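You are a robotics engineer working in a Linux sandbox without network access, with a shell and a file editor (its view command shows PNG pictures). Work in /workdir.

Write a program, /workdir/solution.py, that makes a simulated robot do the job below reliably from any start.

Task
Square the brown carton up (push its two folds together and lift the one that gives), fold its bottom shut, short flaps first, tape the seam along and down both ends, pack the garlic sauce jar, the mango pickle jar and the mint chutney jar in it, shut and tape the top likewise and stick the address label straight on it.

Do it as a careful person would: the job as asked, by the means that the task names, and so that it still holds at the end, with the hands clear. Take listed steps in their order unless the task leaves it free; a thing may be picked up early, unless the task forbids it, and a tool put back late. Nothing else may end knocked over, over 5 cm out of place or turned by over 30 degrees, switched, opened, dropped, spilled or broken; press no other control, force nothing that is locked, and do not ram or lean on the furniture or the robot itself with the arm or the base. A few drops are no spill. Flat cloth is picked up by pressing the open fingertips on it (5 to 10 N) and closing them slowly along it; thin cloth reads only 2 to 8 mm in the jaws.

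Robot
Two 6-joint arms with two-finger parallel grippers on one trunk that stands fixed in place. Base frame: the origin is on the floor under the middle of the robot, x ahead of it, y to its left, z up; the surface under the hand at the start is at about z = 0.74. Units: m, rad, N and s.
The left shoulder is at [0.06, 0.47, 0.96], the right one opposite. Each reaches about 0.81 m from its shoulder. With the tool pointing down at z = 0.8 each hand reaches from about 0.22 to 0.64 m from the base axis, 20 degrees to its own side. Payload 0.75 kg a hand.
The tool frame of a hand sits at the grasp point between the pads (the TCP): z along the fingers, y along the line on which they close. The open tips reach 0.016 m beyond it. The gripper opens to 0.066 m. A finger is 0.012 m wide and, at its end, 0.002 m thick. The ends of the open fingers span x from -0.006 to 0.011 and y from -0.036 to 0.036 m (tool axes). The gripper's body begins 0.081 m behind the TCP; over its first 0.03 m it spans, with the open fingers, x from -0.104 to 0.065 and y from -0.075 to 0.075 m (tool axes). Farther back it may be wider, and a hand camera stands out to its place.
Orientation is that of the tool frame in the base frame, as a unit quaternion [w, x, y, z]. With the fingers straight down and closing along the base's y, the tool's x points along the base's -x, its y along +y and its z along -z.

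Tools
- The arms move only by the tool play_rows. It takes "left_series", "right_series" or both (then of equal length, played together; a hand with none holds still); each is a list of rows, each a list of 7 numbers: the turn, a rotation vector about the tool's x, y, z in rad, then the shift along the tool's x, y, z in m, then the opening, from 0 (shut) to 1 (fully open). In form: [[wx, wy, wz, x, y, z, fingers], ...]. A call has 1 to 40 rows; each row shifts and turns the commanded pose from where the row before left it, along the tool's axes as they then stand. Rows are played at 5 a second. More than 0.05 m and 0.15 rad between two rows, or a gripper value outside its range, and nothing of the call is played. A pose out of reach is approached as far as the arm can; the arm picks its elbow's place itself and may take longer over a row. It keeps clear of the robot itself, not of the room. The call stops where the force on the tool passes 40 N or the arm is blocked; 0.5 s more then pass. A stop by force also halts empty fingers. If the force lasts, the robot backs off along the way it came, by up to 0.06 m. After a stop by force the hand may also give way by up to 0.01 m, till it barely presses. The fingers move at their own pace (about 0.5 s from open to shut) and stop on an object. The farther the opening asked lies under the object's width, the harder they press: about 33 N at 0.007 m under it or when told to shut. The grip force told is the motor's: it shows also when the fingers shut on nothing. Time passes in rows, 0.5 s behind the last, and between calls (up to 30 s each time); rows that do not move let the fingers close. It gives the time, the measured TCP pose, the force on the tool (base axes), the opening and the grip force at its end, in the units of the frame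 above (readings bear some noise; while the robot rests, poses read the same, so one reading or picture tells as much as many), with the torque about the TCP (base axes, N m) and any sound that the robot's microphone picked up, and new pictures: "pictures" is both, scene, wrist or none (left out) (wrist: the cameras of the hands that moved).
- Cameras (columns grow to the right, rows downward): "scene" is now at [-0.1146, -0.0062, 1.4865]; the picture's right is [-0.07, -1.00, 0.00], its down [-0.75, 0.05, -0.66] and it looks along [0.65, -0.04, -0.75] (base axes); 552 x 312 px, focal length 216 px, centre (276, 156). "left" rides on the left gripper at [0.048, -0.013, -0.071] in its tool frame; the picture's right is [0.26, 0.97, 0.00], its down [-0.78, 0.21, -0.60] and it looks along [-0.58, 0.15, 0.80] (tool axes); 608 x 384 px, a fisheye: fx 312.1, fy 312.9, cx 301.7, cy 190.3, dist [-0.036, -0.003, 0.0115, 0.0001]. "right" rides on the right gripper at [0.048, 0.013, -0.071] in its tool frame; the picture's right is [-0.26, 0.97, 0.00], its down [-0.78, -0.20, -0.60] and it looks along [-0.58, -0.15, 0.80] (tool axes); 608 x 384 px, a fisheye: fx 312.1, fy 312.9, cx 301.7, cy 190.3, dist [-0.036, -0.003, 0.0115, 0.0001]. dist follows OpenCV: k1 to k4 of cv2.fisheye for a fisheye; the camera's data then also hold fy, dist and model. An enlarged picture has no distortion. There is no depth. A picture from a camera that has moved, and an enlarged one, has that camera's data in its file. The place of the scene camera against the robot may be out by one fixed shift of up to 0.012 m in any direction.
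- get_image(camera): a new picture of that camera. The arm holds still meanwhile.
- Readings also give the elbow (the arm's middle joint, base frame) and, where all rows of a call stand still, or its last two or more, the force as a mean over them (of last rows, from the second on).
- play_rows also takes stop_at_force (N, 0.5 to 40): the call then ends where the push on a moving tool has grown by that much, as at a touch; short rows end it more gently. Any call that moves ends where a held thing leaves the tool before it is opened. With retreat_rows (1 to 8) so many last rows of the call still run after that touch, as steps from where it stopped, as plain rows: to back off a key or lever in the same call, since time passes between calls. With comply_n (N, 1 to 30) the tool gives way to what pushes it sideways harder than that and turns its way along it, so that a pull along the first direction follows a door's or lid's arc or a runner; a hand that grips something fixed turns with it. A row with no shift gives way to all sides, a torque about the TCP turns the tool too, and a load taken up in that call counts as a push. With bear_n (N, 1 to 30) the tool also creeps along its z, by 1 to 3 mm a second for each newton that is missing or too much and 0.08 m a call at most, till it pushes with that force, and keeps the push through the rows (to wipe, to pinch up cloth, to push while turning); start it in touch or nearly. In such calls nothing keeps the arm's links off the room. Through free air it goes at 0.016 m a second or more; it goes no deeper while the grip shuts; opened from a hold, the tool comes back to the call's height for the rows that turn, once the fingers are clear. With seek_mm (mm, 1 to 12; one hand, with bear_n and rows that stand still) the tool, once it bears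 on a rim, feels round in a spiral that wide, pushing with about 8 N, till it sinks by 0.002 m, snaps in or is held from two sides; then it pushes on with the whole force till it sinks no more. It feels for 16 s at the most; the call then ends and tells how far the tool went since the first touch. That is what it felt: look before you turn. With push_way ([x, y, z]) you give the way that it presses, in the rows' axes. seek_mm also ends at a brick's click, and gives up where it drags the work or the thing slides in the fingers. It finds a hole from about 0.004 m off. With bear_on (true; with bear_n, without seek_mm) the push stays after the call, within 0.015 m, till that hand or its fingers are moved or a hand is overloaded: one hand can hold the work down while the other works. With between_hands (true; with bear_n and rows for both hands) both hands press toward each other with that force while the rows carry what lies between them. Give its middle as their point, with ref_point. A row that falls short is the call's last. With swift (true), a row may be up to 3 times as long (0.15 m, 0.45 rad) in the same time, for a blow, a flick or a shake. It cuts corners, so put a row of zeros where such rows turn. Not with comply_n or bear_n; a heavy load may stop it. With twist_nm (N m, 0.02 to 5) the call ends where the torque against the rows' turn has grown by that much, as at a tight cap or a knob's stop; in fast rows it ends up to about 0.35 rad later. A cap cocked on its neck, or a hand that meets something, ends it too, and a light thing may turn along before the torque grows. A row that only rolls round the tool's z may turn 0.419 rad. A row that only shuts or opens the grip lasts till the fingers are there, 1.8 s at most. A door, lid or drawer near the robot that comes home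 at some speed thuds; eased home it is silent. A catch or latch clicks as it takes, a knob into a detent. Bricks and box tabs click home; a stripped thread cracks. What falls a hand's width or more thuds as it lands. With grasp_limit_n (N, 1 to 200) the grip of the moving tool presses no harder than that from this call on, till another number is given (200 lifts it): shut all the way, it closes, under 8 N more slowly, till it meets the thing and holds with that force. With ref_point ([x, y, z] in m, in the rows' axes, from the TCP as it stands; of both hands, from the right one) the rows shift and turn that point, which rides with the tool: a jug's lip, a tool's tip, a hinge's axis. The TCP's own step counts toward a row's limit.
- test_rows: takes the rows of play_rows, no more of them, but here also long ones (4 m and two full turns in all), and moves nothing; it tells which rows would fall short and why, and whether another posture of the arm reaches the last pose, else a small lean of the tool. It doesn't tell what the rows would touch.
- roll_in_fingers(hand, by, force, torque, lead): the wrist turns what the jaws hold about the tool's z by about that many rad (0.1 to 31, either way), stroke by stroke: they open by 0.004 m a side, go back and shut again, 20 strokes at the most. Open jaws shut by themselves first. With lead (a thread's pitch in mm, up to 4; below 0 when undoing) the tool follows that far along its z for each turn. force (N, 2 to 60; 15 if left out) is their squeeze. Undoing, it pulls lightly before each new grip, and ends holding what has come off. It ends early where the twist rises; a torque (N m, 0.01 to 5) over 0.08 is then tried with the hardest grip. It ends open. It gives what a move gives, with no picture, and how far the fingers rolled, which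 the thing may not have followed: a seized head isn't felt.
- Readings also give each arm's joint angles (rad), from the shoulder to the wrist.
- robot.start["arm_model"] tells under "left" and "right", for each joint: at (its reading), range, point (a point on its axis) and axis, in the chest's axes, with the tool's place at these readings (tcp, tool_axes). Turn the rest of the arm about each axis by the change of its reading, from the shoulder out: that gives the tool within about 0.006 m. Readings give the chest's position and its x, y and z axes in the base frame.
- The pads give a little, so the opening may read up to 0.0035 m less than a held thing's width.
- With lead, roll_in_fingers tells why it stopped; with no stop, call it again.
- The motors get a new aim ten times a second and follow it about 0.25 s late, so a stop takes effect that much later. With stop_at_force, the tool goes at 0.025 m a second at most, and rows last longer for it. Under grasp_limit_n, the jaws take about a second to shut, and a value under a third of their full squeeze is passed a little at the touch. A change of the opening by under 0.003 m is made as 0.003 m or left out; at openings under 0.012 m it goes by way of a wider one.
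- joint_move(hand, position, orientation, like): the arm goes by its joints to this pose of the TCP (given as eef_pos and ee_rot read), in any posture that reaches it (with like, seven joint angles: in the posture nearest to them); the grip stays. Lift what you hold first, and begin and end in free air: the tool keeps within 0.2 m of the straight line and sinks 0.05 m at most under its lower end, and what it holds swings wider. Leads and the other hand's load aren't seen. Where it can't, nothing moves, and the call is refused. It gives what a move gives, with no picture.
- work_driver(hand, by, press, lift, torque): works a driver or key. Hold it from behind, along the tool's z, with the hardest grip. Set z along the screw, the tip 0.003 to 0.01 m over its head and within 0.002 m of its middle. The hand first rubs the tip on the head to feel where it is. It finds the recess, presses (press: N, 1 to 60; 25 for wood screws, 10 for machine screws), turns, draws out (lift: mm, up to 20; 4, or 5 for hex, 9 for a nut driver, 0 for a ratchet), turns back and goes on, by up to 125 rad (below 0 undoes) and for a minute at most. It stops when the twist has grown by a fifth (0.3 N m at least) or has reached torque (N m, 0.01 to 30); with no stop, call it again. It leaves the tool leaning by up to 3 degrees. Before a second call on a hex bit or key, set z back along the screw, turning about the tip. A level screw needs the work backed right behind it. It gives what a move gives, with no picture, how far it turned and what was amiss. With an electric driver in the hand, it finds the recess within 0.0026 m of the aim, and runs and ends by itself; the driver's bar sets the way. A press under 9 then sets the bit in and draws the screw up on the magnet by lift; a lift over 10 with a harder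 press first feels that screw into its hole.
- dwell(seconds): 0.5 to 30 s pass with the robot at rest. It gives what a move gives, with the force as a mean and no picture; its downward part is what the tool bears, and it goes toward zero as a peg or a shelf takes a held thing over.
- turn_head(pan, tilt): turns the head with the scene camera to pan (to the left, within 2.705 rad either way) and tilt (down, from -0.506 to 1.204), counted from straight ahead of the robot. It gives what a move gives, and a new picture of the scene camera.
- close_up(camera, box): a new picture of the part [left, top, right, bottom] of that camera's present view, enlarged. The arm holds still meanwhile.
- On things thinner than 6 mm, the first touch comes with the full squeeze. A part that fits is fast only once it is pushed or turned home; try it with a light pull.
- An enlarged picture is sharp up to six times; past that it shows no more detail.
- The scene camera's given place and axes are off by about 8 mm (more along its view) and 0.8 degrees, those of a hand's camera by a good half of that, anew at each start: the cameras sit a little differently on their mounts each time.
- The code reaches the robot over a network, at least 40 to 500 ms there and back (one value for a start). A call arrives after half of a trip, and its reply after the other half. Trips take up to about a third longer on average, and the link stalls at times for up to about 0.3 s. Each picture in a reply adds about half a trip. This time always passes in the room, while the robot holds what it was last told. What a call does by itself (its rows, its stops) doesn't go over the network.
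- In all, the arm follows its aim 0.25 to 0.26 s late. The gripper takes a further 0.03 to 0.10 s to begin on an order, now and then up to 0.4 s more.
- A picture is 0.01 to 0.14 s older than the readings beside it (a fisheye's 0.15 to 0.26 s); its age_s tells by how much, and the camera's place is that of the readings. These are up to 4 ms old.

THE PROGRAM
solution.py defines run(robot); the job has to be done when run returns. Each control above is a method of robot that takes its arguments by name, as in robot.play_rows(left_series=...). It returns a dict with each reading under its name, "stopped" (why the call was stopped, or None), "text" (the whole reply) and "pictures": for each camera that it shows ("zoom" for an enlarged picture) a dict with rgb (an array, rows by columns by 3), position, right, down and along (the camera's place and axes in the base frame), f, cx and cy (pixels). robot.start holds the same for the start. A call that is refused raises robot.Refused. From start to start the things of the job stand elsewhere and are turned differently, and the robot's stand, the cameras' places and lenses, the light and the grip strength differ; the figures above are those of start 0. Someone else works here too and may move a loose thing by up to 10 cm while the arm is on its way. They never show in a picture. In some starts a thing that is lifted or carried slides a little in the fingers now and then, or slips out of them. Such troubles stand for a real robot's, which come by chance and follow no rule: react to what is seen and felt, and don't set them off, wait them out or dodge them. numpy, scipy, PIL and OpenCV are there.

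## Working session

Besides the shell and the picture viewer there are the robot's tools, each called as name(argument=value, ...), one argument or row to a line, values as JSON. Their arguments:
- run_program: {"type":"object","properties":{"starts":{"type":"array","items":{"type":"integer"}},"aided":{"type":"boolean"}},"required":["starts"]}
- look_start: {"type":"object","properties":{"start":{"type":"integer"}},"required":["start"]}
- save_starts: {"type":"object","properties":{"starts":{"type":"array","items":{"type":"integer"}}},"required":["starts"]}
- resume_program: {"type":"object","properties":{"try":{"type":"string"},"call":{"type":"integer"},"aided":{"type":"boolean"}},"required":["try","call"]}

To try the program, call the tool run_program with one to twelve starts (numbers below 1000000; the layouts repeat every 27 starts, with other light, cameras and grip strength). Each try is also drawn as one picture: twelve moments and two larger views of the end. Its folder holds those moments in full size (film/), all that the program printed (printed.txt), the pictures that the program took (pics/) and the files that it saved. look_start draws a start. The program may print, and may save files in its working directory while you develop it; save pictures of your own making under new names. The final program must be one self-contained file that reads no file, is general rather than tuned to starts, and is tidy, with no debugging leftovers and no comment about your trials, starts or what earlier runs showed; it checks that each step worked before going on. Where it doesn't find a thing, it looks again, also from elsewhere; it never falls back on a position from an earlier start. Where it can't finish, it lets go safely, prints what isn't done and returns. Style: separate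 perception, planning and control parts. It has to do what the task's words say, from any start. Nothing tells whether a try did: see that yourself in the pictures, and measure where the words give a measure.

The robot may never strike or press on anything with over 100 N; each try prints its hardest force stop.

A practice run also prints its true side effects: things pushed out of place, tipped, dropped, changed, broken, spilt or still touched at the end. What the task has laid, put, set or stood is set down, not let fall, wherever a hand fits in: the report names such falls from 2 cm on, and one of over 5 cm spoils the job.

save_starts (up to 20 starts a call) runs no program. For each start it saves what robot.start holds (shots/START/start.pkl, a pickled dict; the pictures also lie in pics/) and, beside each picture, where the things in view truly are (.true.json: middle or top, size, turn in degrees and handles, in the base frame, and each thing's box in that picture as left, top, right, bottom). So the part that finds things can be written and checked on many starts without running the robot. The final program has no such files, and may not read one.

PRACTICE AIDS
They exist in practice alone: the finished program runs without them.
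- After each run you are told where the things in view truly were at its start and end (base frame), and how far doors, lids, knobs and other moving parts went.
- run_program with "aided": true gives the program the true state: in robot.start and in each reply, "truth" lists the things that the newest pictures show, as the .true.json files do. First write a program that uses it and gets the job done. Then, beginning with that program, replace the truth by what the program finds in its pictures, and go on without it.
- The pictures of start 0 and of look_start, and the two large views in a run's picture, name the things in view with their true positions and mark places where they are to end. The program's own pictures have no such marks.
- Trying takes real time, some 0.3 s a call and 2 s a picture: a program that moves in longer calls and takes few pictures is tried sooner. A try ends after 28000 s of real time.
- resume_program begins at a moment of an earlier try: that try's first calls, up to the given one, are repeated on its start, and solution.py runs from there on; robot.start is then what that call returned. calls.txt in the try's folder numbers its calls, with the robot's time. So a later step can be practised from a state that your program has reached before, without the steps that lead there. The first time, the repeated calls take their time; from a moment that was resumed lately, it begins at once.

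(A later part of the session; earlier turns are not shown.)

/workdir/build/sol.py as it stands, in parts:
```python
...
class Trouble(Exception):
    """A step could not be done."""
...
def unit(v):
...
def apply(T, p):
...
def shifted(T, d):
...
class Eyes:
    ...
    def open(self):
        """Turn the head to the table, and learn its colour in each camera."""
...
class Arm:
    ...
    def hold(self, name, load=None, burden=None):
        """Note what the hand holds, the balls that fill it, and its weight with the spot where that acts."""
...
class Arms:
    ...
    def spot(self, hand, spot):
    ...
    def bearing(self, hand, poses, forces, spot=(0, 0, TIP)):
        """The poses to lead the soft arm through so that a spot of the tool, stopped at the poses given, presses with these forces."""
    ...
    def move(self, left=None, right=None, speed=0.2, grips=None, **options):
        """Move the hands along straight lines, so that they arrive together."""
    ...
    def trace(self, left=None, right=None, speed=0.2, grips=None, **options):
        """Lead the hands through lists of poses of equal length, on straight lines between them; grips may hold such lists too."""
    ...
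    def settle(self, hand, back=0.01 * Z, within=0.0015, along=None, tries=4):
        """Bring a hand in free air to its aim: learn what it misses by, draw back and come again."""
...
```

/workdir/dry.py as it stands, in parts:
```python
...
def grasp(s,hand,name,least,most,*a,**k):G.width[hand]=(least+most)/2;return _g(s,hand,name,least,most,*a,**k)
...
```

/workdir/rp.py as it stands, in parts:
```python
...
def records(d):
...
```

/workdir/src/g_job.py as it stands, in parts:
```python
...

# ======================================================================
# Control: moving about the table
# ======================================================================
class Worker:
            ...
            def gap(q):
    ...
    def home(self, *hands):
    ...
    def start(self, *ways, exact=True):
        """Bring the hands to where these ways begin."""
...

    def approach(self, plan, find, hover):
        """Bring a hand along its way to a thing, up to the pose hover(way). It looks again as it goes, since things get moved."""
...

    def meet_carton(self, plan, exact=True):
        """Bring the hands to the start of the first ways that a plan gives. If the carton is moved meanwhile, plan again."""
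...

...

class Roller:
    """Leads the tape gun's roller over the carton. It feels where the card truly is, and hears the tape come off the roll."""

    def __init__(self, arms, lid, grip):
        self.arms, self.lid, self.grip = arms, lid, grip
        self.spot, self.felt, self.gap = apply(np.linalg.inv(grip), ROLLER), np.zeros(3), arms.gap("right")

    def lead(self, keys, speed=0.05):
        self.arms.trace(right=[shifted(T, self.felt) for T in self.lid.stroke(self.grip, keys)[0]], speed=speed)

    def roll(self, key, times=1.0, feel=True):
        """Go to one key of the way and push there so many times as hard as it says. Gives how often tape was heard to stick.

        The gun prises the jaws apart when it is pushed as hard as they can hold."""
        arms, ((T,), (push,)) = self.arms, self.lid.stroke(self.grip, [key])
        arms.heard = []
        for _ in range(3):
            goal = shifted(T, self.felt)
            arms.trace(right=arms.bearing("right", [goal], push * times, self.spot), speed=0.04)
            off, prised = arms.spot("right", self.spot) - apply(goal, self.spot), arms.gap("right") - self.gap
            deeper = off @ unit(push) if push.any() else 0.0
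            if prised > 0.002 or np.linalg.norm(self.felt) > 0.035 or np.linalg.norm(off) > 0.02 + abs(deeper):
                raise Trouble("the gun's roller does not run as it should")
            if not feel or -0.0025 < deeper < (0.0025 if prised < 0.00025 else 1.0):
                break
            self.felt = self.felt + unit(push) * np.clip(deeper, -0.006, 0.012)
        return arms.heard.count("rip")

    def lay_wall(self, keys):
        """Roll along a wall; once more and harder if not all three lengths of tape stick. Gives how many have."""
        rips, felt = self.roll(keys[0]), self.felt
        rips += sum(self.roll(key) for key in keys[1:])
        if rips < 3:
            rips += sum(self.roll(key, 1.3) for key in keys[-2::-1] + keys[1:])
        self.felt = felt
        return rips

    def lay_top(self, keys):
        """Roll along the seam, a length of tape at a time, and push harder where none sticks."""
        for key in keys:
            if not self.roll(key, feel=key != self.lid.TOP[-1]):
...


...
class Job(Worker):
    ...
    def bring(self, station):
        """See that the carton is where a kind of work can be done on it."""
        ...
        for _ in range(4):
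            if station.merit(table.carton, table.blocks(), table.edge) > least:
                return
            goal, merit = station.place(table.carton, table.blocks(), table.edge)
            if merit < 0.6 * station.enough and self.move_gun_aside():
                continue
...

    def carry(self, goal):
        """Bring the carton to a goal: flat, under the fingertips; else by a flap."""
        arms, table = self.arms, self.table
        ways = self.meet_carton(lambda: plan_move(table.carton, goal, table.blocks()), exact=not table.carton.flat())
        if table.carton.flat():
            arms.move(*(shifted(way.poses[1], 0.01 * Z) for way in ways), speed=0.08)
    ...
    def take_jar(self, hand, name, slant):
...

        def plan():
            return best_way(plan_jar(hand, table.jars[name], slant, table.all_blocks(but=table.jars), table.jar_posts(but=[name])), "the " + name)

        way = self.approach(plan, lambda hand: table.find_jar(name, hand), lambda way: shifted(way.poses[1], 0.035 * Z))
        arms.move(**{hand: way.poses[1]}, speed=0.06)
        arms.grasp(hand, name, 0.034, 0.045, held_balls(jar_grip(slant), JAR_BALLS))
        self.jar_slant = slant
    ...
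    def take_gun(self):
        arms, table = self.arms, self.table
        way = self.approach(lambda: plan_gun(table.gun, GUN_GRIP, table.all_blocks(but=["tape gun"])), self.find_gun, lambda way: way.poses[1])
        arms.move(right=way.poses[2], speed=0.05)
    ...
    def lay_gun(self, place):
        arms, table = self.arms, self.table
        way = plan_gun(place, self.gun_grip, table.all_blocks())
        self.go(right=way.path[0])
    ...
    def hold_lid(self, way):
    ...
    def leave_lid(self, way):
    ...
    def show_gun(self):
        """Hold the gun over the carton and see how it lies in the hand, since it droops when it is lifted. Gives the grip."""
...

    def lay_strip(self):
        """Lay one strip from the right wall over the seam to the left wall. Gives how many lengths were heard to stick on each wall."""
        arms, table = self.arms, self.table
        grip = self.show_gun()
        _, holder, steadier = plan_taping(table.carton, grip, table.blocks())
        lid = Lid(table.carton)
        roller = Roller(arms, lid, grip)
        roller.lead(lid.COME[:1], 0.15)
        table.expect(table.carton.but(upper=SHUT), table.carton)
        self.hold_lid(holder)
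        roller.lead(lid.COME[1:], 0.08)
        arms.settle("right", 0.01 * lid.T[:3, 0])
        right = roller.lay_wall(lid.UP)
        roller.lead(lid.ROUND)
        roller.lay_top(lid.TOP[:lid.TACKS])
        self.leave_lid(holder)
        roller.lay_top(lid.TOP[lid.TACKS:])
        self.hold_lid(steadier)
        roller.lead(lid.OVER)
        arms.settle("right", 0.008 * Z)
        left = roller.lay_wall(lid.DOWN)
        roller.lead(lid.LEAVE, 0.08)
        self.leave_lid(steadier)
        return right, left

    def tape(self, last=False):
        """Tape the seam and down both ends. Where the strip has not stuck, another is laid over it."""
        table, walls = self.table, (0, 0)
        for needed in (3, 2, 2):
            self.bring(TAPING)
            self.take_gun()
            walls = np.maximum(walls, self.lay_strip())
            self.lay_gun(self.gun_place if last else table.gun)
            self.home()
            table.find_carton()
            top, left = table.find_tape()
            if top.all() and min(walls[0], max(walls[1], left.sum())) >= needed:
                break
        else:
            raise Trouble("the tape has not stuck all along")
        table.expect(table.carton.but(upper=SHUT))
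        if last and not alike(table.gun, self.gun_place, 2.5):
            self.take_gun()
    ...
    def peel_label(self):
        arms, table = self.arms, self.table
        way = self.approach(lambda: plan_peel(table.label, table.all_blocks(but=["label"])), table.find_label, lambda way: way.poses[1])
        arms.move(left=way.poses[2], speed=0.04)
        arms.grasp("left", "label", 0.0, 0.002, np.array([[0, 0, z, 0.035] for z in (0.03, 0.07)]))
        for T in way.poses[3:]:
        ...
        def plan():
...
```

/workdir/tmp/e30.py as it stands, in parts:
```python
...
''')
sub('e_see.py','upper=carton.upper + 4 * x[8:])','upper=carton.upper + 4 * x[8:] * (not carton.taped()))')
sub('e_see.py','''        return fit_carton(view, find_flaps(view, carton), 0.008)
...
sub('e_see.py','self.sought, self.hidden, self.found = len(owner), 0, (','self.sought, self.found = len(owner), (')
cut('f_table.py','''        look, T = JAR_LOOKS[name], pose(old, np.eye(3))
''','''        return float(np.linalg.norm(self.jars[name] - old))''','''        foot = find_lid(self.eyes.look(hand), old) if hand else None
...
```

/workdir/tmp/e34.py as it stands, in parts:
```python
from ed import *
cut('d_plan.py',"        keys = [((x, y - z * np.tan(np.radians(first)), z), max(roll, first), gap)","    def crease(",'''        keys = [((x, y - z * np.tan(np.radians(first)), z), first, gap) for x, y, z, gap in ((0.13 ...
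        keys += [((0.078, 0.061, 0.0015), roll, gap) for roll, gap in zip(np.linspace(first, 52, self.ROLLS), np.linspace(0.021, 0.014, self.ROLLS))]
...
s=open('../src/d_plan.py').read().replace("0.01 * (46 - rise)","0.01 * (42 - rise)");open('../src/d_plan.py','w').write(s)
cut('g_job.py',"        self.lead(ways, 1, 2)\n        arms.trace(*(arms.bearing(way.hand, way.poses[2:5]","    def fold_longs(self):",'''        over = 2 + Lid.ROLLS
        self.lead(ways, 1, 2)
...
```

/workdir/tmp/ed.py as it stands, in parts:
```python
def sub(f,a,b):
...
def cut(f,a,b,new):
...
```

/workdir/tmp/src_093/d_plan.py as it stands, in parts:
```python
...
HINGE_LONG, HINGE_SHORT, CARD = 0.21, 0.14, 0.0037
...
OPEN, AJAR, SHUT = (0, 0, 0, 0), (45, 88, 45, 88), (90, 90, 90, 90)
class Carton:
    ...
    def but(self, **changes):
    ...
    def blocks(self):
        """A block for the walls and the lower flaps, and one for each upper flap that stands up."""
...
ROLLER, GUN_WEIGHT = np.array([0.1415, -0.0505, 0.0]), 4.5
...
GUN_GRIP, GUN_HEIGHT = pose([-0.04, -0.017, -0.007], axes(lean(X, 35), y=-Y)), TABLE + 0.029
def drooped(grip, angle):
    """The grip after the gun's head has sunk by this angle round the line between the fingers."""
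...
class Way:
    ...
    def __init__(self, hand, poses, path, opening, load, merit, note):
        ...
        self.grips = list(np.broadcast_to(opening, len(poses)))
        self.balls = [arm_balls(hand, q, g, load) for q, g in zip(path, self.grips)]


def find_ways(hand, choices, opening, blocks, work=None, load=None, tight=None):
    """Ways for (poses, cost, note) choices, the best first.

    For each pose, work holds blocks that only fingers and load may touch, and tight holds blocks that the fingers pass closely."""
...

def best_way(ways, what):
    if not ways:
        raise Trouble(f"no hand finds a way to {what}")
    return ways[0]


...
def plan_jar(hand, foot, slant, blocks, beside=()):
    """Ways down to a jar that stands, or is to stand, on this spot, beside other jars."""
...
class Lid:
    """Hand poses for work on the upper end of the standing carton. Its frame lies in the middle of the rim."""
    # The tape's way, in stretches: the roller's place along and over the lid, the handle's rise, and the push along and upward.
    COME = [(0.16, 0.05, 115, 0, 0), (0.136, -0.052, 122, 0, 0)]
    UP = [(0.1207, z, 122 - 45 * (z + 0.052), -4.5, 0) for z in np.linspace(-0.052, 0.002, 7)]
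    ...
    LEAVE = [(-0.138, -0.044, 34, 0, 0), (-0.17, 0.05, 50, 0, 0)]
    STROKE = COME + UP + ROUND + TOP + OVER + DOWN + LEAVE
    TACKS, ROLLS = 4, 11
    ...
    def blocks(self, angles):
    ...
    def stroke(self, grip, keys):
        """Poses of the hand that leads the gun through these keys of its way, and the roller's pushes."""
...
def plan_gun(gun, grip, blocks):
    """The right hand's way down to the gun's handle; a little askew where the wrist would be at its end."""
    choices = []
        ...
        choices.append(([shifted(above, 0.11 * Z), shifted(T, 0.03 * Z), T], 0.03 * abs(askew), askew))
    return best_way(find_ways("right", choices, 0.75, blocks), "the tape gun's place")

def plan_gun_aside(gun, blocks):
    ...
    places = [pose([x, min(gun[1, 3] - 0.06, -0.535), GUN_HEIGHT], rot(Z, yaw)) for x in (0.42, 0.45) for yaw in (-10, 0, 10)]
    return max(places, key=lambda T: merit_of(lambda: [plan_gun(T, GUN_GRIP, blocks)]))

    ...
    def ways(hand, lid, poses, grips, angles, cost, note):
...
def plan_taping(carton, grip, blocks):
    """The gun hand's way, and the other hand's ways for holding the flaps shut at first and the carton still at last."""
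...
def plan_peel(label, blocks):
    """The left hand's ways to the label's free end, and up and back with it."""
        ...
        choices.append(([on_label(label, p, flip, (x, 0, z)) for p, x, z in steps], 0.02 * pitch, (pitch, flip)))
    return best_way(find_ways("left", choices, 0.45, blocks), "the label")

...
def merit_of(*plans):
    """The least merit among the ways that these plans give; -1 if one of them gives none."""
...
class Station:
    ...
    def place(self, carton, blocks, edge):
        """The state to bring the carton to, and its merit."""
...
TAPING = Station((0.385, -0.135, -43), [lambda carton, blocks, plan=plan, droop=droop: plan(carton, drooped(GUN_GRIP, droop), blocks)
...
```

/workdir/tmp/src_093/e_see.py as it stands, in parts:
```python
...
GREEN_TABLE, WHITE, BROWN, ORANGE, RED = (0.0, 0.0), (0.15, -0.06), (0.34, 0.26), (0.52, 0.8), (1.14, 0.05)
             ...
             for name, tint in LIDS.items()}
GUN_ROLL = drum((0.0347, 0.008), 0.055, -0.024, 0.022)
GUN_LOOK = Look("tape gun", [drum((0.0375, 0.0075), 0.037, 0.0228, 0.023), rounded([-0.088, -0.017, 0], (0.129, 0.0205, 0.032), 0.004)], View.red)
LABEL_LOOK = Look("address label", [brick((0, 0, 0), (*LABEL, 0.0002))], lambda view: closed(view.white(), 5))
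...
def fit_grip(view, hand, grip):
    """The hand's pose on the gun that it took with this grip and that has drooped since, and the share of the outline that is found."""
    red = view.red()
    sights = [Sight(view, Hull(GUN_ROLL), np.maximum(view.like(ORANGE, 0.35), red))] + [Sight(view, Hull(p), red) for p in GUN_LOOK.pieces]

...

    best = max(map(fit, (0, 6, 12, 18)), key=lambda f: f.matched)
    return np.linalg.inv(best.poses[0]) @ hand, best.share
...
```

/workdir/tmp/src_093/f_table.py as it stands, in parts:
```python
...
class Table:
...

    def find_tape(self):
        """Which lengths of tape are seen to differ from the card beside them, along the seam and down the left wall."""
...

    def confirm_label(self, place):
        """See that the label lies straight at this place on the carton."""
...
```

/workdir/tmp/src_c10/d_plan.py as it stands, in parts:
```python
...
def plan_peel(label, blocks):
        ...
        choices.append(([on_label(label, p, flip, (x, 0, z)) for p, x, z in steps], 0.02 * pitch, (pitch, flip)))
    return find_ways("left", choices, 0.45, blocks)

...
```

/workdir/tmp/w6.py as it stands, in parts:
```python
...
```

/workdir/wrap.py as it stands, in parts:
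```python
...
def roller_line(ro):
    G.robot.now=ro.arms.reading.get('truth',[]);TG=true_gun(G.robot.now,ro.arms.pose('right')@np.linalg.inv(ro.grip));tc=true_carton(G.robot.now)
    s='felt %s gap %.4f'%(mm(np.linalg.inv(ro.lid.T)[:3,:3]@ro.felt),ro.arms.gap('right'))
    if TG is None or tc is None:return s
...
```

```bash
cd /workdir; python3 tmp/w6.py; for s in 290 286; do echo == $s; sed -n '/== sticking/,$p' runs/093_start$s/log.txt | cut -c1-150 | head -24; done; echo; grep -h "find_label\|grasp left label\|confirm_label" runs/093_start{271,276,285,288,291,293,295}/log.txt | cut -c1-120
```

```text
(('roller', 'handle'), 0.001, 0.003) mean [-1.7 -0.8 -0.8 -0.1] sd [2.1 1.6 1.8 0.3] max [5.8 3.9 4.1 0.7] share 0.47 0.58
(('roller', 'handle'), 0.0015, 1e-05) mean [-3.3 -1.7  0.4 -0.2] sd [2.2 1.7 1.7 0.3] max [7.1 5.2 3.7 0.8] share 0.51 0.59
(('roller', 'handle'), 0.002, 1e-05) mean [-4.7 -2.3  1.4 -0.2] sd [2.3 1.8 1.7 0.3] max [8.5 5.9 4.6 0.7] share 0.50 0.59
(('roller', 'handle', 'hub'), 0.001, 0.003) mean [-1.9 -3.2 -0.8  0.4] sd [2.4 2.3 1.9 0.6] max [6.2 8.8 4.1 2. ] share 0.32 0.37
(('roller', 'handle', 'hub'), 0.0015, 1e-05) mean [-3.6 -4.2  0.4  0.4] sd [2.5 2.6 1.9 0.6] max [7.5 9.6 3.9 1.9] share 0.33 0.37
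(('roller', 'handle', 'hub'), 0.002, 1e-05) mean [-5.3 -4.9  1.7  0.4] sd [2.4 2.2 1.9 0.6] max [ 9.3 10.2  4.7  1.9] share 0.32 0.38
== 290
 724  1472 == sticking the label on
 724  1472 > peel_label
 724  1472   > start l:(20,1):0.04
 727  1479   find_label left (610 225 815) y26.9 moved 0.7 | TRUE (601 229 815) y-62.0 tilt0 
 731  1484   find_label left (610 225 815) y26.9 moved 0.1 | TRUE (601 229 815) y-62.0 tilt0 
 734  1489 PRINT Trouble in sticking the label on: the left hand has missed the label
 734  1489 > recover
 734  1489   > withdraw left
 739  1498   find_gun None (468 -447 769) y-16.3 moved 0.9 | TRUE (465 -445 769) y-16.0 tilt0 
 740  1498   find_carton (383 -134 792) y-44.0 sq90 stands up[90, 90, 90, 90] lo[90, 90, 90, 90] | TRUE (378 -133 791) y-43.5 z[0. 0. 1.] sq90 bb90 bt
 740  1498 > peel_label
 740  1498   > start l:(20,1):0.04
 741  1503 stop
== 286
 756  1384 == sticking the label on
 756  1384 > peel_label
 756  1384   > start l:(20,1):0.04
 759  1392   find_label left (527 189 815) y-8.0 moved 0.2 | TRUE (527 186 815) y-99.0 tilt0 
 762  1394   find_label left (527 189 815) y-8.1 moved 0.3 | TRUE (527 186 815) y-99.0 tilt0 
 765  1398 PRINT Trouble in sticking the label on: the left hand has missed the label
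 765  1398 > recover
 765  1398   > withdraw left
 770  1407   find_gun None (447 -385 769) y3.4 moved 1.4 | TRUE (440 -388 769) y2.0 tilt0 
 771  1407   find_carton (388 -136 792) y-42.9 sq91 stands up[90, 90, 90, 90] lo[90, 90, 90, 90] | TRUE (385 -138 791) y-44.1 z[-0.  0.  1.] sq90 bb90
 771  1407 > peel_label
 771  1407   > start l:(20,1):0.04
 774  1414   find_label left (526 188 815) y-8.1 moved 0.4 | TRUE (527 186 816) y-99.0 tilt0 
 779  1419   find_label left (527 189 815) y-8.1 moved 0.6 | TRUE (527 186 816) y-99.0 tilt0 
 781  1421   grasp left label gap 0.0019 miss (1 0 2) 
 785  1427 > start l::0.90
 793  1438 > start r:(150,15,1):0.85
 797  1445   settle right FAILED miss (0 2 3) 
 809  1468 confirm_label (410 -112 845) y-42.9 | TRUE (410 -113 845) y-133.0 tilt0 
 809  1468 PRINT The carton is packed, taped and labelled.

 577  1031   find_label left (584 177 815) y-14.8 moved 0.0 | TRUE (591 178 815) y-105.0 tilt0 
 582  1036   find_label left (584 177 815) y-15.0 moved 0.2 | TRUE (591 178 815) y-105.0 tilt0 
 584  1038   grasp left label gap 0.0002 miss (-0 -3 4) 
 612  1090 confirm_label (406 -112 845) y-42.8 | TRUE (419 -108 845) y-132.0 tilt0 
 613  1273   find_label left (535 209 815) y10.2 moved 0.3 | TRUE (532 211 815) y-80.0 tilt0 
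 615  1282   find_label left (534 209 815) y10.2 moved 0.1 | TRUE (532 211 815) y-80.0 tilt0 
 617  1284   find_label left (535 209 815) y10.2 moved 0.1 | TRUE (532 211 815) y-80.0 tilt0 
 619  1288   grasp left label gap 0.0000 miss (4 2 5) 
 646  1338 confirm_label (407 -110 845) y-43.3 | TRUE (404 -105 845) y-133.0 tilt0 
 725  1308   find_label left (464 284 815) y0.6 moved 0.2 | TRUE (464 284 815) y-90.0 tilt0 
 729  1312   find_label left (464 284 815) y0.5 moved 0.3 | TRUE (464 284 815) y-90.0 tilt0 
 731  1314   grasp left label gap 0.0008 miss (1 -1 2) 
 757  1357 confirm_label (400 -110 845) y-45.0 | TRUE (404 -106 845) y-135.0 tilt0 
 613  1286   find_label left (599 193 815) y-6.2 moved 0.1 | TRUE (593 193 815) y-96.0 tilt0 
 616  1290   find_label left (600 192 815) y-6.2 moved 0.2 | TRUE (593 193 815) y-96.0 tilt0 
 618  1293   grasp left label gap 0.0000 miss (1 -1 3) 
 645  1345 confirm_label (401 -118 845) y-46.8 | TRUE (397 -115 845) y-136.0 tilt0 
 646  1410   find_label left (535 179 815) y-13.8 moved 0.1 | TRUE (529 181 815) y-104.0 tilt0 
 651  1417   find_label left (535 179 815) y-13.8 moved 0.2 | TRUE (529 181 815) y-104.0 tilt0 
 653  1421   grasp left label gap 0.0000 miss (2 -2 6) 
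 680  1482 confirm_label (414 -113 845) y-43.2 | TRUE (410 -109 845) y-133.0 tilt0 
 620  1384   find_label left (515 269 815) y-13.2 moved 0.1 | TRUE (519 273 815) y-103.0 tilt0 
 625  1391   find_label left (515 269 815) y-13.3 moved 0.3 | TRUE (519 273 815) y-103.0 tilt0 
 627  1395   grasp left label gap 0.0000 miss (2 -2 6) 
 651  1446 confirm_label (406 -113 845) y-43.6 | TRUE (414 -106 845) y-133.0 tilt0 
 636  1097   find_label left (592 263 815) y-13.4 moved 0.4 | TRUE (594 259 815) y-104.0 tilt0 
 643  1108   find_label left (592 263 815) y-13.4 moved 0.0 | TRUE (594 259 815) y-104.0 tilt0 
 648  1112   find_label left (593 263 815) y-13.5 moved 0.2 | TRUE (594 259 815) y-104.0 tilt0 
 650  1115   grasp left label gap 0.0000 miss (-0 -4 4) 
 679  1161 confirm_label (408 -112 845) y-42.7 | TRUE (411 -111 845) y-133.0 tilt0 
```

```bash
cd /workdir; cat > tmp/l1.py <<'EOF'
import sys;sys.path.insert(0,'/workdir')
from rp import *
for d in sorted(glob.glob('/workdir/runs/093_*')):
    R=records(d);L=open(d+'/log.txt').read()
    for m in re.finditer(r'^ *(\d+) .*(grasp left label|missed the label)',L,re.M):
        n=int(m[1])-('missed' in m[2]);r=R[n][2];t=[t for t in r['truth'] if t['name']=='address label']
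        print(d[-3:],n,m[2],'gap',r['left_finger_gap'],'F',r['left_grasp_force'],[R[k][2].get('left_finger_gap') for k in range(n+1,n+5) if k in R and not isinstance(R[k][2],str)],t and (t[0]['centre'],t[0]['tilt']),r['left_eef_pos'])
EOF
python3 tmp/l1.py
```

```text
271 584 grasp left label gap 0.0002 F 32.7 [0.0, 0.0, 0.0, None] ([0.593, 0.177, 0.82], 0) [0.5422, 0.1972, 0.8304]
276 619 grasp left label gap 0.0 F 33.2 [0.0, 0.0, 0.0, None] ([0.533, 0.211, 0.82], 0) [0.4864, 0.2016, 0.8233]
285 731 grasp left label gap 0.0008 F 28.7 [0.0002, 0.0002, 0.0002, None] ([0.465, 0.284, 0.819], 0) [0.4138, 0.2886, 0.8217]
286 764 missed the label gap 0.0022 F 29.4 [0.03, 0.03, 0.05, 0.05] ([0.527, 0.186, 0.819], 0) [0.473, 0.1811, 0.8227]
286 781 grasp left label gap 0.0019 F 29.0 [0.0, 0.0, 0.0, None] ([0.527, 0.186, 0.818], 0) [0.4732, 0.1823, 0.8232]
288 618 grasp left label gap 0.0 F 26.1 [0.0, 0.0, 0.0, None] ([0.594, 0.193, 0.82], 0) [0.5565, 0.2137, 0.8275]
290 733 missed the label gap 0.0021 F 25.8 [0.0299, 0.0299, 0.0499, 0.0499] ([0.601, 0.229, 0.818], 0) [0.5666, 0.2156, 0.8259]
291 653 grasp left label gap 0.0 F 29.5 [0.0, 0.0, 0.0, None] ([0.53, 0.181, 0.82], 0) [0.494, 0.215, 0.8196]
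293 627 grasp left label gap 0.0 F 33.0 [0.0, 0.0, 0.0, None] ([0.52, 0.272, 0.82], 0) [0.4634, 0.2696, 0.8225]
295 650 grasp left label gap 0.0 F 33.1 [0.0, 0.0, 0.0, None] ([0.595, 0.259, 0.82], 0) [0.5468, 0.2802, 0.8269]
```

```bash
cd /workdir; grep -E "moved ([2-9][0-9]|[0-9]{3})" runs/09*/log.txt runs/08[569]*/log.txt | cut -c1-170 | head -20; echo; grep -E "carton_is_still" runs/093*/log.txt | cut -c1-170 | head; echo; grep -h -B3 -A8 "slipped" runs/093_start272/log.txt runs/093_start288/log.txt | cut -c1-160 | head -70
```

```text
runs/093_start272/log.txt: 310   592   find_gun None (509 -527 769) y19.0 moved 28.6 | TRUE (515 -526 769) y19.0 tilt0 
runs/093_start276/log.txt: 288   612   find_jar mint chutney jar right (328 62 740) moved 88.3 | TRUE (322 62 773) y-136.0 tilt0 
runs/093_start295/log.txt: 250   454   find_gun right (496 -431 769) y10.5 moved 27.4 | TRUE (482 -437 769) y9.0 tilt0 
runs/085_start218/log.txt:  63   125   find_jar garlic sauce jar None (416 117 749) moved 45.9 | TRUE (422 124 782) y80.0 tilt0 
runs/085_start218/log.txt:  65   125   find_jar mango pickle jar None (430 196 749) moved 46.2 | TRUE (435 202 782) y80.0 tilt0 
runs/085_start218/log.txt:  66   125   find_jar mint chutney jar None (444 274 749) moved 46.4 | TRUE (449 281 782) y80.0 tilt0 
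runs/085_start218/log.txt:  67   125   find_gun None (518 -513 769) y10.4 moved 50.3 | TRUE (524 -509 769) y11.0 tilt0 
runs/086_start217/log.txt: 544  1051   find_jar mango pickle jar right (366 -31 740) moved 67.2 | TRUE (368 -30 773) y-97.0 tilt0 
runs/086_start219/log.txt: 434   825   find_jar mint chutney jar right (329 -34 740) moved 70.2 | TRUE (326 -36 773) y-113.0 tilt0 
runs/086_start223/log.txt: 557  1229   find_gun None (396 -374 769) y-13.8 moved 26.5 | TRUE (402 -377 769) y-15.0 tilt0 
runs/086_start228/log.txt: 639  1171   find_gun right (450 -451 769) y7.3 moved 24.4 | TRUE (448 -452 769) y6.0 tilt0 
runs/086_start228/log.txt: 647  1195   find_label left (559 198 815) y11.0 moved 23.4 | TRUE (542 202 815) y-77.0 tilt0 
runs/086_start228/log.txt: 650  1205   find_label left (537 202 815) y13.0 moved 22.3 | TRUE (542 202 815) y-77.0 tilt0 
runs/089_start257/log.txt: 305   559   find_jar garlic sauce jar right (373 -6 740) moved 61.4 | TRUE (364 -6 773) y110.0 tilt0 


 297   575   find_gun right (520 -501 769) y18.6 moved 0.4 | TRUE (527 -500 769) y17.0 tilt0 
 299   578   grasp right tape gun gap 0.0218 miss (0 -1 0) 
 300   581   STOPPED stopped in row 6 (right hand): the held thing left the tool; the commanded pose is now the measured one
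 301   582 PRINT Trouble in taping the bottom: the tape gun has slipped out of the right hand
 301   582 > recover
 301   582   > withdraw right
 307   592   find_jar garlic sauce jar None (415 120 749) moved 0.0 | TRUE (422 124 782) y80.0 tilt0 
 308   592   find_jar mango pickle jar None (429 198 749) moved 0.2 | TRUE (435 202 782) y80.0 tilt0 
 309   592   find_jar mint chutney jar None (443 276 749) moved 0.1 | TRUE (449 281 782) y80.0 tilt0 
 310   592   find_gun None (509 -527 769) y19.0 moved 28.6 | TRUE (515 -526 769) y19.0 tilt0 
 311   592   find_carton (386 -135 861) y-44.0 sq91 stands up[85, 88, 81, 88] lo[0, 0, 0, 0] | TRUE (394 -133 861) y-44.6 z[ 0.   -0.01 -1.  ] sq90 bb90 fb90 lb
 311   592 > bring TAPING
--
 254   541   find_gun right (423 -533 769) y11.4 moved 1.2 | TRUE (420 -534 769) y10.0 tilt0 
 256   544   grasp right tape gun gap 0.0221 miss (-1 -0 -1) 
 257   547   STOPPED stopped in row 5 (right hand): the held thing left the tool; the commanded pose is now the measured one
 258   548 PRINT Trouble in taping the bottom: the tape gun has slipped out of the right hand
 258   548 > recover
 258   548   > withdraw right
 263   559   find_jar garlic sauce jar None (483 107 749) moved 0.1 | TRUE (478 107 782) y-176.0 tilt0 
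 264   559   find_jar mango pickle jar None (404 101 749) moved 0.2 | TRUE (398 101 782) y-176.0 tilt0 
 265   559   find_jar mint chutney jar None (324 95 749) moved 0.2 | TRUE (318 95 782) y-176.0 tilt0 
 266   559   find_gun None (422 -530 769) y13.6 moved 2.0 | TRUE (418 -532 769) y14.0 tilt0 
 267   559   find_carton (383 -135 861) y-42.0 sq91 stands up[40, 86, 40, 80] lo[0, 0, 0, 0] | TRUE (379 -136 861) y-42.1 z[ 0.   -0.01 -1.  ] sq90 bb41 fb40 lb
 267   559 > bring TAPING
```

```bash
cd /workdir; awk '$1>=405' runs/093_start272/log.txt | cut -c1-170 | head -50; grep -h -B8 -A12 "STOPPED" runs/093_start295/log.txt | cut -c1-200 | head -60
```

```text
 411   765   find_gun right (517 -525 769) y17.2 moved 8.6 | TRUE (524 -525 769) y16.0 tilt0 
 413   772 find_carton (374 -136 861) y-49.5 sq91 stands up[85, 88, 80, 88] lo[0, 0, 0, 0] | TRUE (381 -134 861) y-49.9 z[ 0.   -0.01 -1.  ] sq90 bb90 fb90 ft1 lb90 rb90 
 414   772 find_tape [1 1 1 0 0 0 0 0 0 0 0] [0 0 0] 
 414   772 > bring TAPING
 414   772   place [(415 -195 861) y-43.0 sq91 stands up[85, 88, 80, 88] lo[0, 0, 0, 0] -0.107] [14s]
 414   772   > move_gun_aside
 414   772     > take_gun
 414   772       > start r:0:0.98
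 416   794       find_gun right (518 -526 769) y17.1 moved 0.7 | TRUE (524 -525 769) y16.0 tilt0 
 419   797       find_gun right (518 -526 769) y17.4 moved 0.3 | TRUE (524 -525 769) y16.0 tilt0 
 421   800       grasp right tape gun gap 0.0221 miss (1 1 0) 
 422   802     > lay_gun (420 -570 769)
 429   812       find_gun right (426 -571 769) y-9.1 moved 6.0 | TRUE (431 -569 769) y-10.0 tilt0 
 431   819     find_carton (373 -136 861) y-49.5 sq91 stands up[85, 88, 80, 88] lo[0, 0, 0, 0] | TRUE (381 -134 861) y-49.9 z[ 0.   -0.01 -1.  ] sq90 bb90 fb90 ft1 lb90 r
 431   819   place [(415 -195 861) y-43.0 sq91 stands up[85, 88, 80, 88] lo[0, 0, 0, 0] -0.107] [14s]
 431   819   > move_gun_aside
 431   819 PRINT Trouble in taping the bottom: there is no place for the carton where the hands can work on it
 431   819 > recover
 432   819   find_jar garlic sauce jar None (415 120 749) moved 0.0 | TRUE (422 124 782) y80.0 tilt0 
 433   819   find_jar mango pickle jar None (429 198 749) moved 0.2 | TRUE (435 202 782) y80.0 tilt0 
 434   819   find_jar mint chutney jar None (443 276 749) moved 0.0 | TRUE (449 281 782) y80.0 tilt0 
 435   819   find_gun None (424 -570 769) y-9.6 moved 1.8 | TRUE (431 -569 769) y-10.0 tilt0 
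 436   819   find_carton (374 -136 861) y-49.5 sq91 stands up[85, 88, 80, 88] lo[0, 0, 0, 0] | TRUE (381 -134 861) y-49.9 z[ 0.   -0.01 -1.  ] sq90 bb90 fb90 ft1 lb90 rb9
 436   819 > bring TAPING
 436   819   place [(415 -195 861) y-43.0 sq91 stands up[85, 88, 80, 88] lo[0, 0, 0, 0] -0.107] [14s]
 436   819   > move_gun_aside
 436   819 PRINT Trouble in taping the bottom: there is no place for the carton where the hands can work on it
 436   819 > give_up
 436   819   > take_gun
 436   819     > start r:0:0.76
 440   861     find_gun right (425 -571 769) y-9.2 moved 1.2 | TRUE (431 -569 769) y-10.0 tilt0 
 446   868     find_gun right (424 -571 769) y-9.1 moved 0.5 | TRUE (431 -569 769) y-10.0 tilt0 
 448   871     grasp right tape gun gap 0.0218 miss (-2 1 -1) 
 449   873   > lay_gun (518 -510 769)
 456   882     find_gun right (516 -506 769) y19.7 moved 2.4 | TRUE (523 -505 769) y19.0 tilt0 
 457   888 PRINT Not done: taping the bottom, turning the carton over, packing the jars, folding the top shut, taping the top, sticking the label on
 457   888 stop
 240   431   heard snap
 242   437 lay_strip (3, 3) 
 242   437 > lay_gun (471 -436 769)
 250   454   find_gun right (496 -431 769) y10.5 moved 27.4 | TRUE (482 -437 769) y9.0 tilt0 
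 252   461 find_carton (384 -137 861) y-43.2 sq91 stands up[84, 86, 81, 82] lo[0, 0, 0, 0] | TRUE (382 -140 860) y-44.2 z[-0. -0. -1.] sq90 bb90 fb90 ft1 lb90 rb90 
 253   461 find_tape [1 1 1 1 1 1 1 1 1 1 1] [1 1 1] 
 253   461 == turning the carton over
 253   461 > start l:(195,10):0.20 r:(45,0,1):1.00
 262   483 STOPPED stopped in row 24 (left hand): the force on the tool passed its limit at 40 N (the readings are from after the stop); the commanded pose is now the measured one
 264   484 PRINT Trouble in turning the carton over: stopped in row 24 (left hand): the force on the tool passed its limit at 40 N (the readings are from after the stop)
 264   484 > recover
 264   484   > withdraw left right
 270   494   find_jar garlic sauce jar None (342 298 749) moved 0.3 | TRUE (345 298 782) y-52.0 tilt0 
 271   494   find_jar mango pickle jar None (392 236 749) moved 0.0 | TRUE (394 235 782) y-52.0 tilt0 
 272   494   find_jar mint chutney jar None (442 174 749) moved 0.2 | TRUE (443 172 782) y-52.0 tilt0 
 273   494   find_gun None (488 -433 769) y10.2 moved 8.3 | TRUE (482 -437 769) y9.0 tilt0 
 274   494   find_carton (381 -131 861) y-64.0 sq91 stands up[90, 90, 90, 90] lo[0, 0, 0, 0] | TRUE (379 -134 861) y-64.7 z[ 0.   -0.01 -1.  ] sq90 bb90 fb90 lb90 rb90 
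 274   494 > start l:(195,10):0.80 r:(45,0,1):1.00
 279   512 find_carton (409 -147 814) y-67.2 sq91 lies up[90, 90, 90, 90] lo[0, 0, 0, 0] | TRUE (409 -150 813) y-68.0 z[-0.93 -0.37 -0.01] sq90 bt1 fb90 
 279   512 > bring PACKING
 279   512   place [(410 -180 792) y-75.0 sq91 lies up[90, 90, 90, 90] lo[0, 0, 0, 0] 0.6204] 
```

```bash
cd /workdir
cat > tmp/e1.py <<'EOF'
from ed import *
cut('e_see.py','    red = view.red()\n    sights = [Sight(view, Hull(GUN_ROLL)','    best = max(map(fit','''    sights = [Sight(view, Hull(GUN_ROLLER), view.like(ORANGE, 0.35), dark_hides=False), Sight(view, Hull(GUN_HANDLE), view.red())]

    def fit(droop):
        def build(x):
            return shifted(hand @ np.linalg.inv(drooped(grip, droop + 6 * x[0])), 0.001 * x[1:])[None], view.T

        return Fit(sights, build, 4, narrowing(view, hand[:3, 3], 0.012))

''')
sub('e_see.py','''GUN_ROLL = drum((0.0347, 0.008), 0.055, -0.024, 0.022)
GUN_LOOK = Look("tape gun", [drum((0.0375, 0.0075), 0.037, 0.0228, 0.023), rounded([-0.088, -0.017, 0], (0.129, 0.0205, 0.032), 0.004)], View.red)''',
'''GUN_ROLLER, GUN_HANDLE = drum(ROLLER[:2], 0.012, -0.024, 0.024), rounded([-0.088, -0.017, 0], (0.129, 0.0205, 0.032), 0.004)
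GUN_LOOK = Look("tape gun", [drum((0.0375, 0.0075), 0.037, 0.0228, 0.023), GUN_HANDLE], View.red)''')
sub('e_see.py','best = max(map(fit, (0, 6, 12, 18))','best = max(map(fit, (0, 6, 12, 18, 24))')
cut('d_plan.py',"    COME = [","    STROKE = ",'''    COME = [(0.16, 0.05, 115, 0, 0), (0.136, -0.044, 122, 0, 0)]
    UP = [(0.1207, z, 120 - 45 * z, -5.7, 0) for z in (-0.043, -0.024, -0.005)]
    ROUND = [(0.134, -0.002, 116, 0, 0), (0.133, 0.012, 110, 0, 0), (0.123, 0.026, 98, 0, 0), (0.097, 0.027, 85, 0, 0)]
    TOP = [(x, 0.014, 64 + 210 * x, 0, -7.5 - 10 * x) for x in np.linspace(0.099, -0.096, 11)]
    OVER = [(-0.118, 0.022, 36, 0, 0), (-0.135, 0.012, 28, 0, 0), (-0.135, -0.008, 28, 0, 0)]
    DOWN = [(-0.1207, z, 28, 5.7, 0) for z in (-0.008, -0.026, -0.045)]
    LEAVE = [(-0.138, -0.044, 34, 0, 0), (-0.17, 0.05, 50, 0, 0)]
''')
sub('d_plan.py','''def best_way(ways, what):
    if not ways:
        raise Trouble(f"no hand finds a way to {what}")
    return ways[0]
''','''def best_way(ways, what, like=None):
    """The best of these ways; one that begins as another way does is favoured."""
    if not ways:
        raise Trouble(f"no hand finds a way to {what}")
    return max(ways, key=lambda way: way.merit + 0.4 * (like is not None and way.begins_like(like)))
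''')
sub('d_plan.py','''for q, g in zip(path, self.grips)]

''','''for q, g in zip(path, self.grips)]

    def begins_like(self, other):
        return np.abs(self.path[0] - other.path[0]).max() < 0.2

''')
sub('d_plan.py','''"""The right hand's way down to the gun's handle;''','''"""The right hand's ways down to the gun's handle;''')
sub('d_plan.py','''    return best_way(find_ways("right", choices, 0.75, blocks), "the tape gun's place")''','''    return find_ways("right", choices, 0.75, blocks)''')
sub('d_plan.py','merit_of(lambda: [plan_gun(T, GUN_GRIP, blocks)])','merit_of(lambda: plan_gun(T, GUN_GRIP, blocks)[:1])')
sub('d_plan.py','''    return best_way(find_ways("left", choices, 0.45, blocks), "the label")''','''    return find_ways("left", choices, 0.45, blocks)''')
cut('g_job.py','    def approach(self','    def meet_carton','''    def approach(self, name, plan, find, hover):
        """Bring a hand along its way to a thing, up to the pose hover(way). It looks again as it goes, since things get moved."""
        way = best_way(plan(), "the " + name)
        for _ in range(5):
            self.start(way)
            hand, moved = way.hand, find(way.hand)
            old, way = way, best_way(plan(), "the " + name, way)
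            if moved < 0.02 and way.begins_like(old):
                self.arms.move(**{hand: hover(way)}, speed=0.12)
                self.arms.settle(hand)
                if find(hand) < 0.007:
                    return way
                self.arms.move(**{hand: way.poses[0]}, speed=0.12)
                way = best_way(plan(), "the " + name, way)
        raise Trouble(f"the {name} does not stay where it is seen")

''')
cut('g_job.py','class Roller:','# ======================================================================\n# Control: the job','''class Roller:
    """Leads the tape gun's roller over the carton. It feels where the card truly is, and hears the tape come off the roll."""

    # Where else to push when no tape sticks, across and along the way: the gun may have slid in the fingers.
    TRIES = ((0, 0.005), (0.011, 0.002), (-0.011, 0.002), (0.022, 0.002), (-0.022, 0.002))

    def __init__(self, arms, lid, grip):
        self.arms, self.lid, self.grip = arms, lid, grip
        self.spot, self.gap = apply(np.linalg.inv(grip), ROLLER), arms.gap("right")
        self.aside = self.deeper = 0.0
        self.misses = 0
        arms.heard = []

    def torn(self):
        return "snap" in self.arms.heard

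    def lead(self, keys, speed=0.05):
        """Lead the roller through the air."""
        self.deeper = 0.0
        self.arms.trace(right=[shifted(T, self.aside * self.lid.T[:3, 1]) for T in self.lid.stroke(self.grip, keys)[0]], speed=speed)

    def at(self, key, across=0.0, along=0.0):
        """The hand's pose with the roller on the card near a key of the way, and the push there."""
        (T,), (push,), side = *self.lid.stroke(self.grip, [key]), self.lid.T[:3, 1]
        return shifted(T, (self.aside + across) * side + along * np.cross(side, unit(push)) + self.deeper * unit(push)), push

    def hop(self, *places):
        """Lift the roller off the card and pass over these places."""
        self.arms.trace(right=[shifted(T, -0.012 * unit(push)) for T, push in places], speed=0.05)

    def push(self, key, feel, times=1.0, shift=(0.0, 0.0)):
        """Roll to a key and push there so many times as hard as it says. Gives whether tape was heard to stick.

        The gun prises the jaws apart when it is pushed as hard as they can hold."""
        arms, rips = self.arms, self.arms.heard.count("rip")
        for _ in range(3):
            goal, push = self.at(key, *shift)
            arms.trace(right=arms.bearing("right", [goal], push * times, self.spot), speed=0.04)
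            off, prised = arms.spot("right", self.spot) - apply(goal, self.spot), arms.gap("right") - self.gap
            beyond = off @ unit(push)
            if prised > 0.0025 or abs(self.deeper) > 0.03 or np.linalg.norm(off) > 0.02 + abs(beyond):
                raise Trouble("the gun's roller does not run as it should")
            if not feel or -0.002 < beyond < (0.002 if prised < 0.001 else 1.0):
                break
            self.deeper += np.clip(beyond, -0.006, 0.008)
        return arms.heard.count("rip") > rips

    def stick(self, key, feel):
        """Stick one length of tape down. Gives whether it was heard to."""
        if self.push(key, feel):
            return True
        for last, shift in zip(((0, 0),) + self.TRIES, self.TRIES):
            self.hop(self.at(key, *last), self.at(key, *shift))
            if self.push(key, feel, 1.2, shift):
                self.aside += shift[0]
                return True
        self.hop(self.at(key, *self.TRIES[-1]), self.at(key))
        return False

    def lay(self, keys, hops=False):
        """Lay a length of tape at each key, rolling or hopping from one to the next. Gives how many have stuck.

        At the last key before an edge the roller could run over it, so it does not feel for the card there."""
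        count = 0
        for last, key in zip([None] + keys, keys):
            if hops and last:
                self.hop(self.at(last), self.at(key))
            stuck = self.stick(key, key not in (self.lid.UP[-1], self.lid.TOP[-1]))
            count, self.misses = count + stuck, 0 if stuck else self.misses + 1
            if self.misses > 2:
                raise Trouble("the tape does not stick")
        return count


''')
cut('g_job.py','''        def plan():
            return best_way(plan_jar(''','''        arms.move(**{hand: way.poses[1]}, speed=0.06)
        arms.grasp(hand, name''','''        way = self.approach(name, lambda: plan_jar(hand, table.jars[name], slant, table.all_blocks(but=table.jars), table.jar_posts(but=[name])),
                            lambda hand: table.find_jar(name, hand), lambda way: shifted(way.poses[1], 0.035 * Z))
''')
sub('g_job.py','''        arms, table = self.arms, self.table

        way = self.approach(name''','''        arms, table = self.arms, self.table
        way = self.approach(name''')
sub('g_job.py','self.approach(lambda: plan_gun(','self.approach("tape gun", lambda: plan_gun(')
sub('g_job.py','self.approach(lambda: plan_peel(','self.approach("label", lambda: plan_peel(')
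sub('g_job.py','way = plan_gun(place, self.gun_grip, table.all_blocks())','''way = best_way(plan_gun(place, self.gun_grip, table.all_blocks()), "the tape gun's place")''')
sub('g_job.py','"label", 0.0, 0.002,','"label", 0.0, 0.006,')
cut('g_job.py','    def lay_strip(self)','        table.expect(table.carton.but(upper=SHUT))\n        if last','''    def lay_strip(self):
        """Lay one strip from the right wall over the seam to the left wall. Gives how many lengths it reaches down both; 2 at most if it tore."""
        arms, table = self.arms, self.table
        grip = self.show_gun()
        _, holder, steadier = plan_taping(table.carton, grip, table.blocks())
        lid = Lid(table.carton)
        roller = Roller(arms, lid, grip)
        roller.lead(lid.COME[:1], 0.15)
        table.expect(table.carton.but(upper=SHUT), table.carton)
        self.hold_lid(holder)
        roller.lead(lid.COME[1:], 0.08)
        arms.settle("right", 0.01 * lid.T[:3, 0], within=0.002)
        right = roller.lay(lid.UP)
        roller.lead(lid.ROUND)
        roller.lay(lid.TOP[:lid.TACKS])
        self.leave_lid(holder)
        roller.lay(lid.TOP[lid.TACKS:])
        self.hold_lid(steadier)
        roller.lead(lid.OVER)
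        arms.settle("right", 0.008 * Z, within=0.002)
        reach = min(right, roller.lay(lid.DOWN, hops=True), 3 - roller.torn())
        roller.lead(lid.LEAVE, 0.08)
        self.leave_lid(steadier)
        return reach

    def tape(self, last=False):
        """Tape the seam and down both ends. Where a strip has not stuck all along, another is laid over it."""
        table, reach = self.table, 0
        for needed in (3, 3, 2):
            self.bring(TAPING)
            self.take_gun()
            reach = max(reach, self.lay_strip())
            self.lay_gun(self.gun_place if last else table.gun)
            self.home()
            table.find_carton()
            if table.seam_is_taped() and reach >= needed:
                break
        else:
            raise Trouble("the tape has not stuck all along")
''')
cut('f_table.py','    def find_tape(self)','    def confirm_label','''    def seam_is_taped(self):
        """Whether the lid is more orange all along its seam than beside it."""
        view, lid = self.view_of_carton(), Lid(self.carton)

        def orange(ys):
            points = np.array([[[x, y, CARD / 2] for y in np.r_[ys, -ys]] for x in np.linspace(0.097, -0.097, 11)])
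            return np.median(view.sample(view.tint[..., 1], view.project(apply(lid.T, points))), axis=1)

        on_tape = np.linspace(0.007, 0.017, 5)
        return bool((orange(on_tape) - orange(on_tape + 0.028) > 0.3).all())

''')
sub('g_job.py','''            if station.merit(table.carton, table.blocks(), table.edge) > least:
                return
            goal, merit = station.place(table.carton, table.blocks(), table.edge)
            if merit < 0.6''','''            here = station.merit(table.carton, table.blocks(), table.edge)
            if here > least:
                return
            goal, merit = station.place(table.carton, table.blocks(), table.edge)
            if here > 0 >= merit:
                return
            if merit < 0.6''')
EOF
cd tmp && python3 e1.py && cd .. && python3 build.py && grep -n "Roller\|find_tape\|roller_line" wrap.py dry.py
```

```text
2762 lines
wrap.py:108:def roller_line(ro):
wrap.py:115:watch(Roller,'roll',lambda s,r,key,times=1,feel=1:'(%.0f %.0f) x%g rips %d %s'%(key[0]*1e3,key[1]*1e3,times,r,roller_line(s)))
wrap.py:117:watch(Table,'find_tape',lambda s,r:'%s %s'%(r[0].astype(int),r[1].astype(int)))
dry.py:57:Table.find_tape=lambda s:(np.ones(11,bool),np.ones(3,bool))
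dry.py:60:Roller.roll=roll
```

```bash
cd /workdir; sed -n 40,75p dry.py; python3 - <<'EOF'
s=open('/workdir/wrap.py').read()
s=s.replace("s='felt %s gap %.4f'%(mm(np.linalg.inv(ro.lid.T)[:3,:3]@ro.felt),ro.arms.gap('right'))","s='felt (%.0f 0 %.0f) gap %.4f'%(ro.deeper*1e3,ro.aside*1e3,ro.arms.gap('right'))")
s=s.replace("watch(Roller,'roll',lambda s,r,key,times=1,feel=1:'(%.0f %.0f) x%g rips %d %s'%(key[0]*1e3,key[1]*1e3,times,r,roller_line(s)))","watch(Roller,'push',lambda s,r,key,feel,times=1,shift=(0,0):'roll (%.0f %.0f) x%g rips %d %s %s n%d'%(key[0]*1e3,key[1]*1e3,times,r,roller_line(s),mm(shift),s.arms.heard.count('rip')))")
s=s.replace("watch(Table,'find_tape',lambda s,r:'%s %s'%(r[0].astype(int),r[1].astype(int)))","watch(Table,'seam_is_taped',lambda s,r:'find_tape %s'%r)")
open('/workdir/wrap.py','w').write(s)
EOF
```

```text
        return s.reply()
    def joint_move(s,hand,position,orientation,like=None):
        w,x,y,z=orientation;s.T[hand]=pose(position,Rotation.from_quat([x,y,z,w]).as_matrix());s.q[hand]=inverse(hand,s.T[hand],np.array(like)[[0,1,3,4,5,6]]);s.t+=0.9;return s.reply()
    def dwell(s,seconds):s.t+=seconds;return s.reply()
G.width={};G.save=False
def look_round(s):
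    s.home();th=G.robot.r.th;t=s.table;P=lambda n,z,dy=0:pose([*th[n]['centre'][:2],z],rot(Z,th[n]['yaw']+dy))
    t.edge=pickle.load(open('/workdir/tmp/edges.pkl','rb'))[G.n][0] if os.path.exists('/workdir/tmp/edges.pkl') else 0.25
    t.gun=s.gun_place=P('red tape gun',GUN_HEIGHT);t.label=P('address label',TABLE+LABEL_HEIGHT,90);t.board=P('preserves board',TABLE)
    t.leaflet=P('carton leaflet',TABLE,90);t.leaflet=t.leaflet@pose([-0.088,0,0],np.eye(3))
    t.jars={n:np.array(th[n]['centre'])-0.033*Z for n in LIDS}
    K=true_carton(list(th.values()))[0];t.carton=lying_flat(K[:3,3],yaw_of(K[:3,0]));log(desc(t.carton),t.edge,short(t.leaflet),yaw_of(t.leaflet[:3,0]),yaw_of(t.label[:3,0]))
    s.eyes.look=lambda *a:None
    class Cal:mount=lambda s,h:None
    s.eyes.calibration=Cal()
Job.look_round=look_round
Table.find_grip=lambda s,g:drooped(g,8)
Table.find_tape=lambda s:(np.ones(11,bool),np.ones(3,bool))
def roll(s,key,times=1,feel=True):
    (T,),(push,)=s.lid.stroke(s.grip,[key]);s.arms.trace(right=s.arms.bearing('right',[T],push*times,s.spot),speed=0.04);return 1
Roller.roll=roll
def find_carton(s,*a):s.perhaps=();log('carton',desc(s.carton))
Table.find_carton=find_carton;Table.carton_is_still=lambda s:True
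Table.find_jar=Table.find_gun=Table.find_label=lambda *a:0.0
Table.label_at=lambda *a:None;Table.jar_stands=lambda *a:True;Table.confirm_label=lambda *a:None
_g=Arms.grasp
def grasp(s,hand,name,least,most,*a,**k):G.width[hand]=(least+most)/2;return _g(s,hand,name,least,most,*a,**k)
Arms.grasp=grasp
Job.lift_fold=lambda s,tube:(20,0.048)
if __name__=='__main__':
    for n in map(int,sys.argv[1:]):
        os.makedirs(f'/workdir/tmp/dry{n}',exist_ok=True);os.chdir(f'/workdir/tmp/dry{n}');G.out=open('log.txt','w');G.n=n;G.step=0;G.order=-1;G.depth=0;print('layout',n);run(Fake(n),{'until':99})
```

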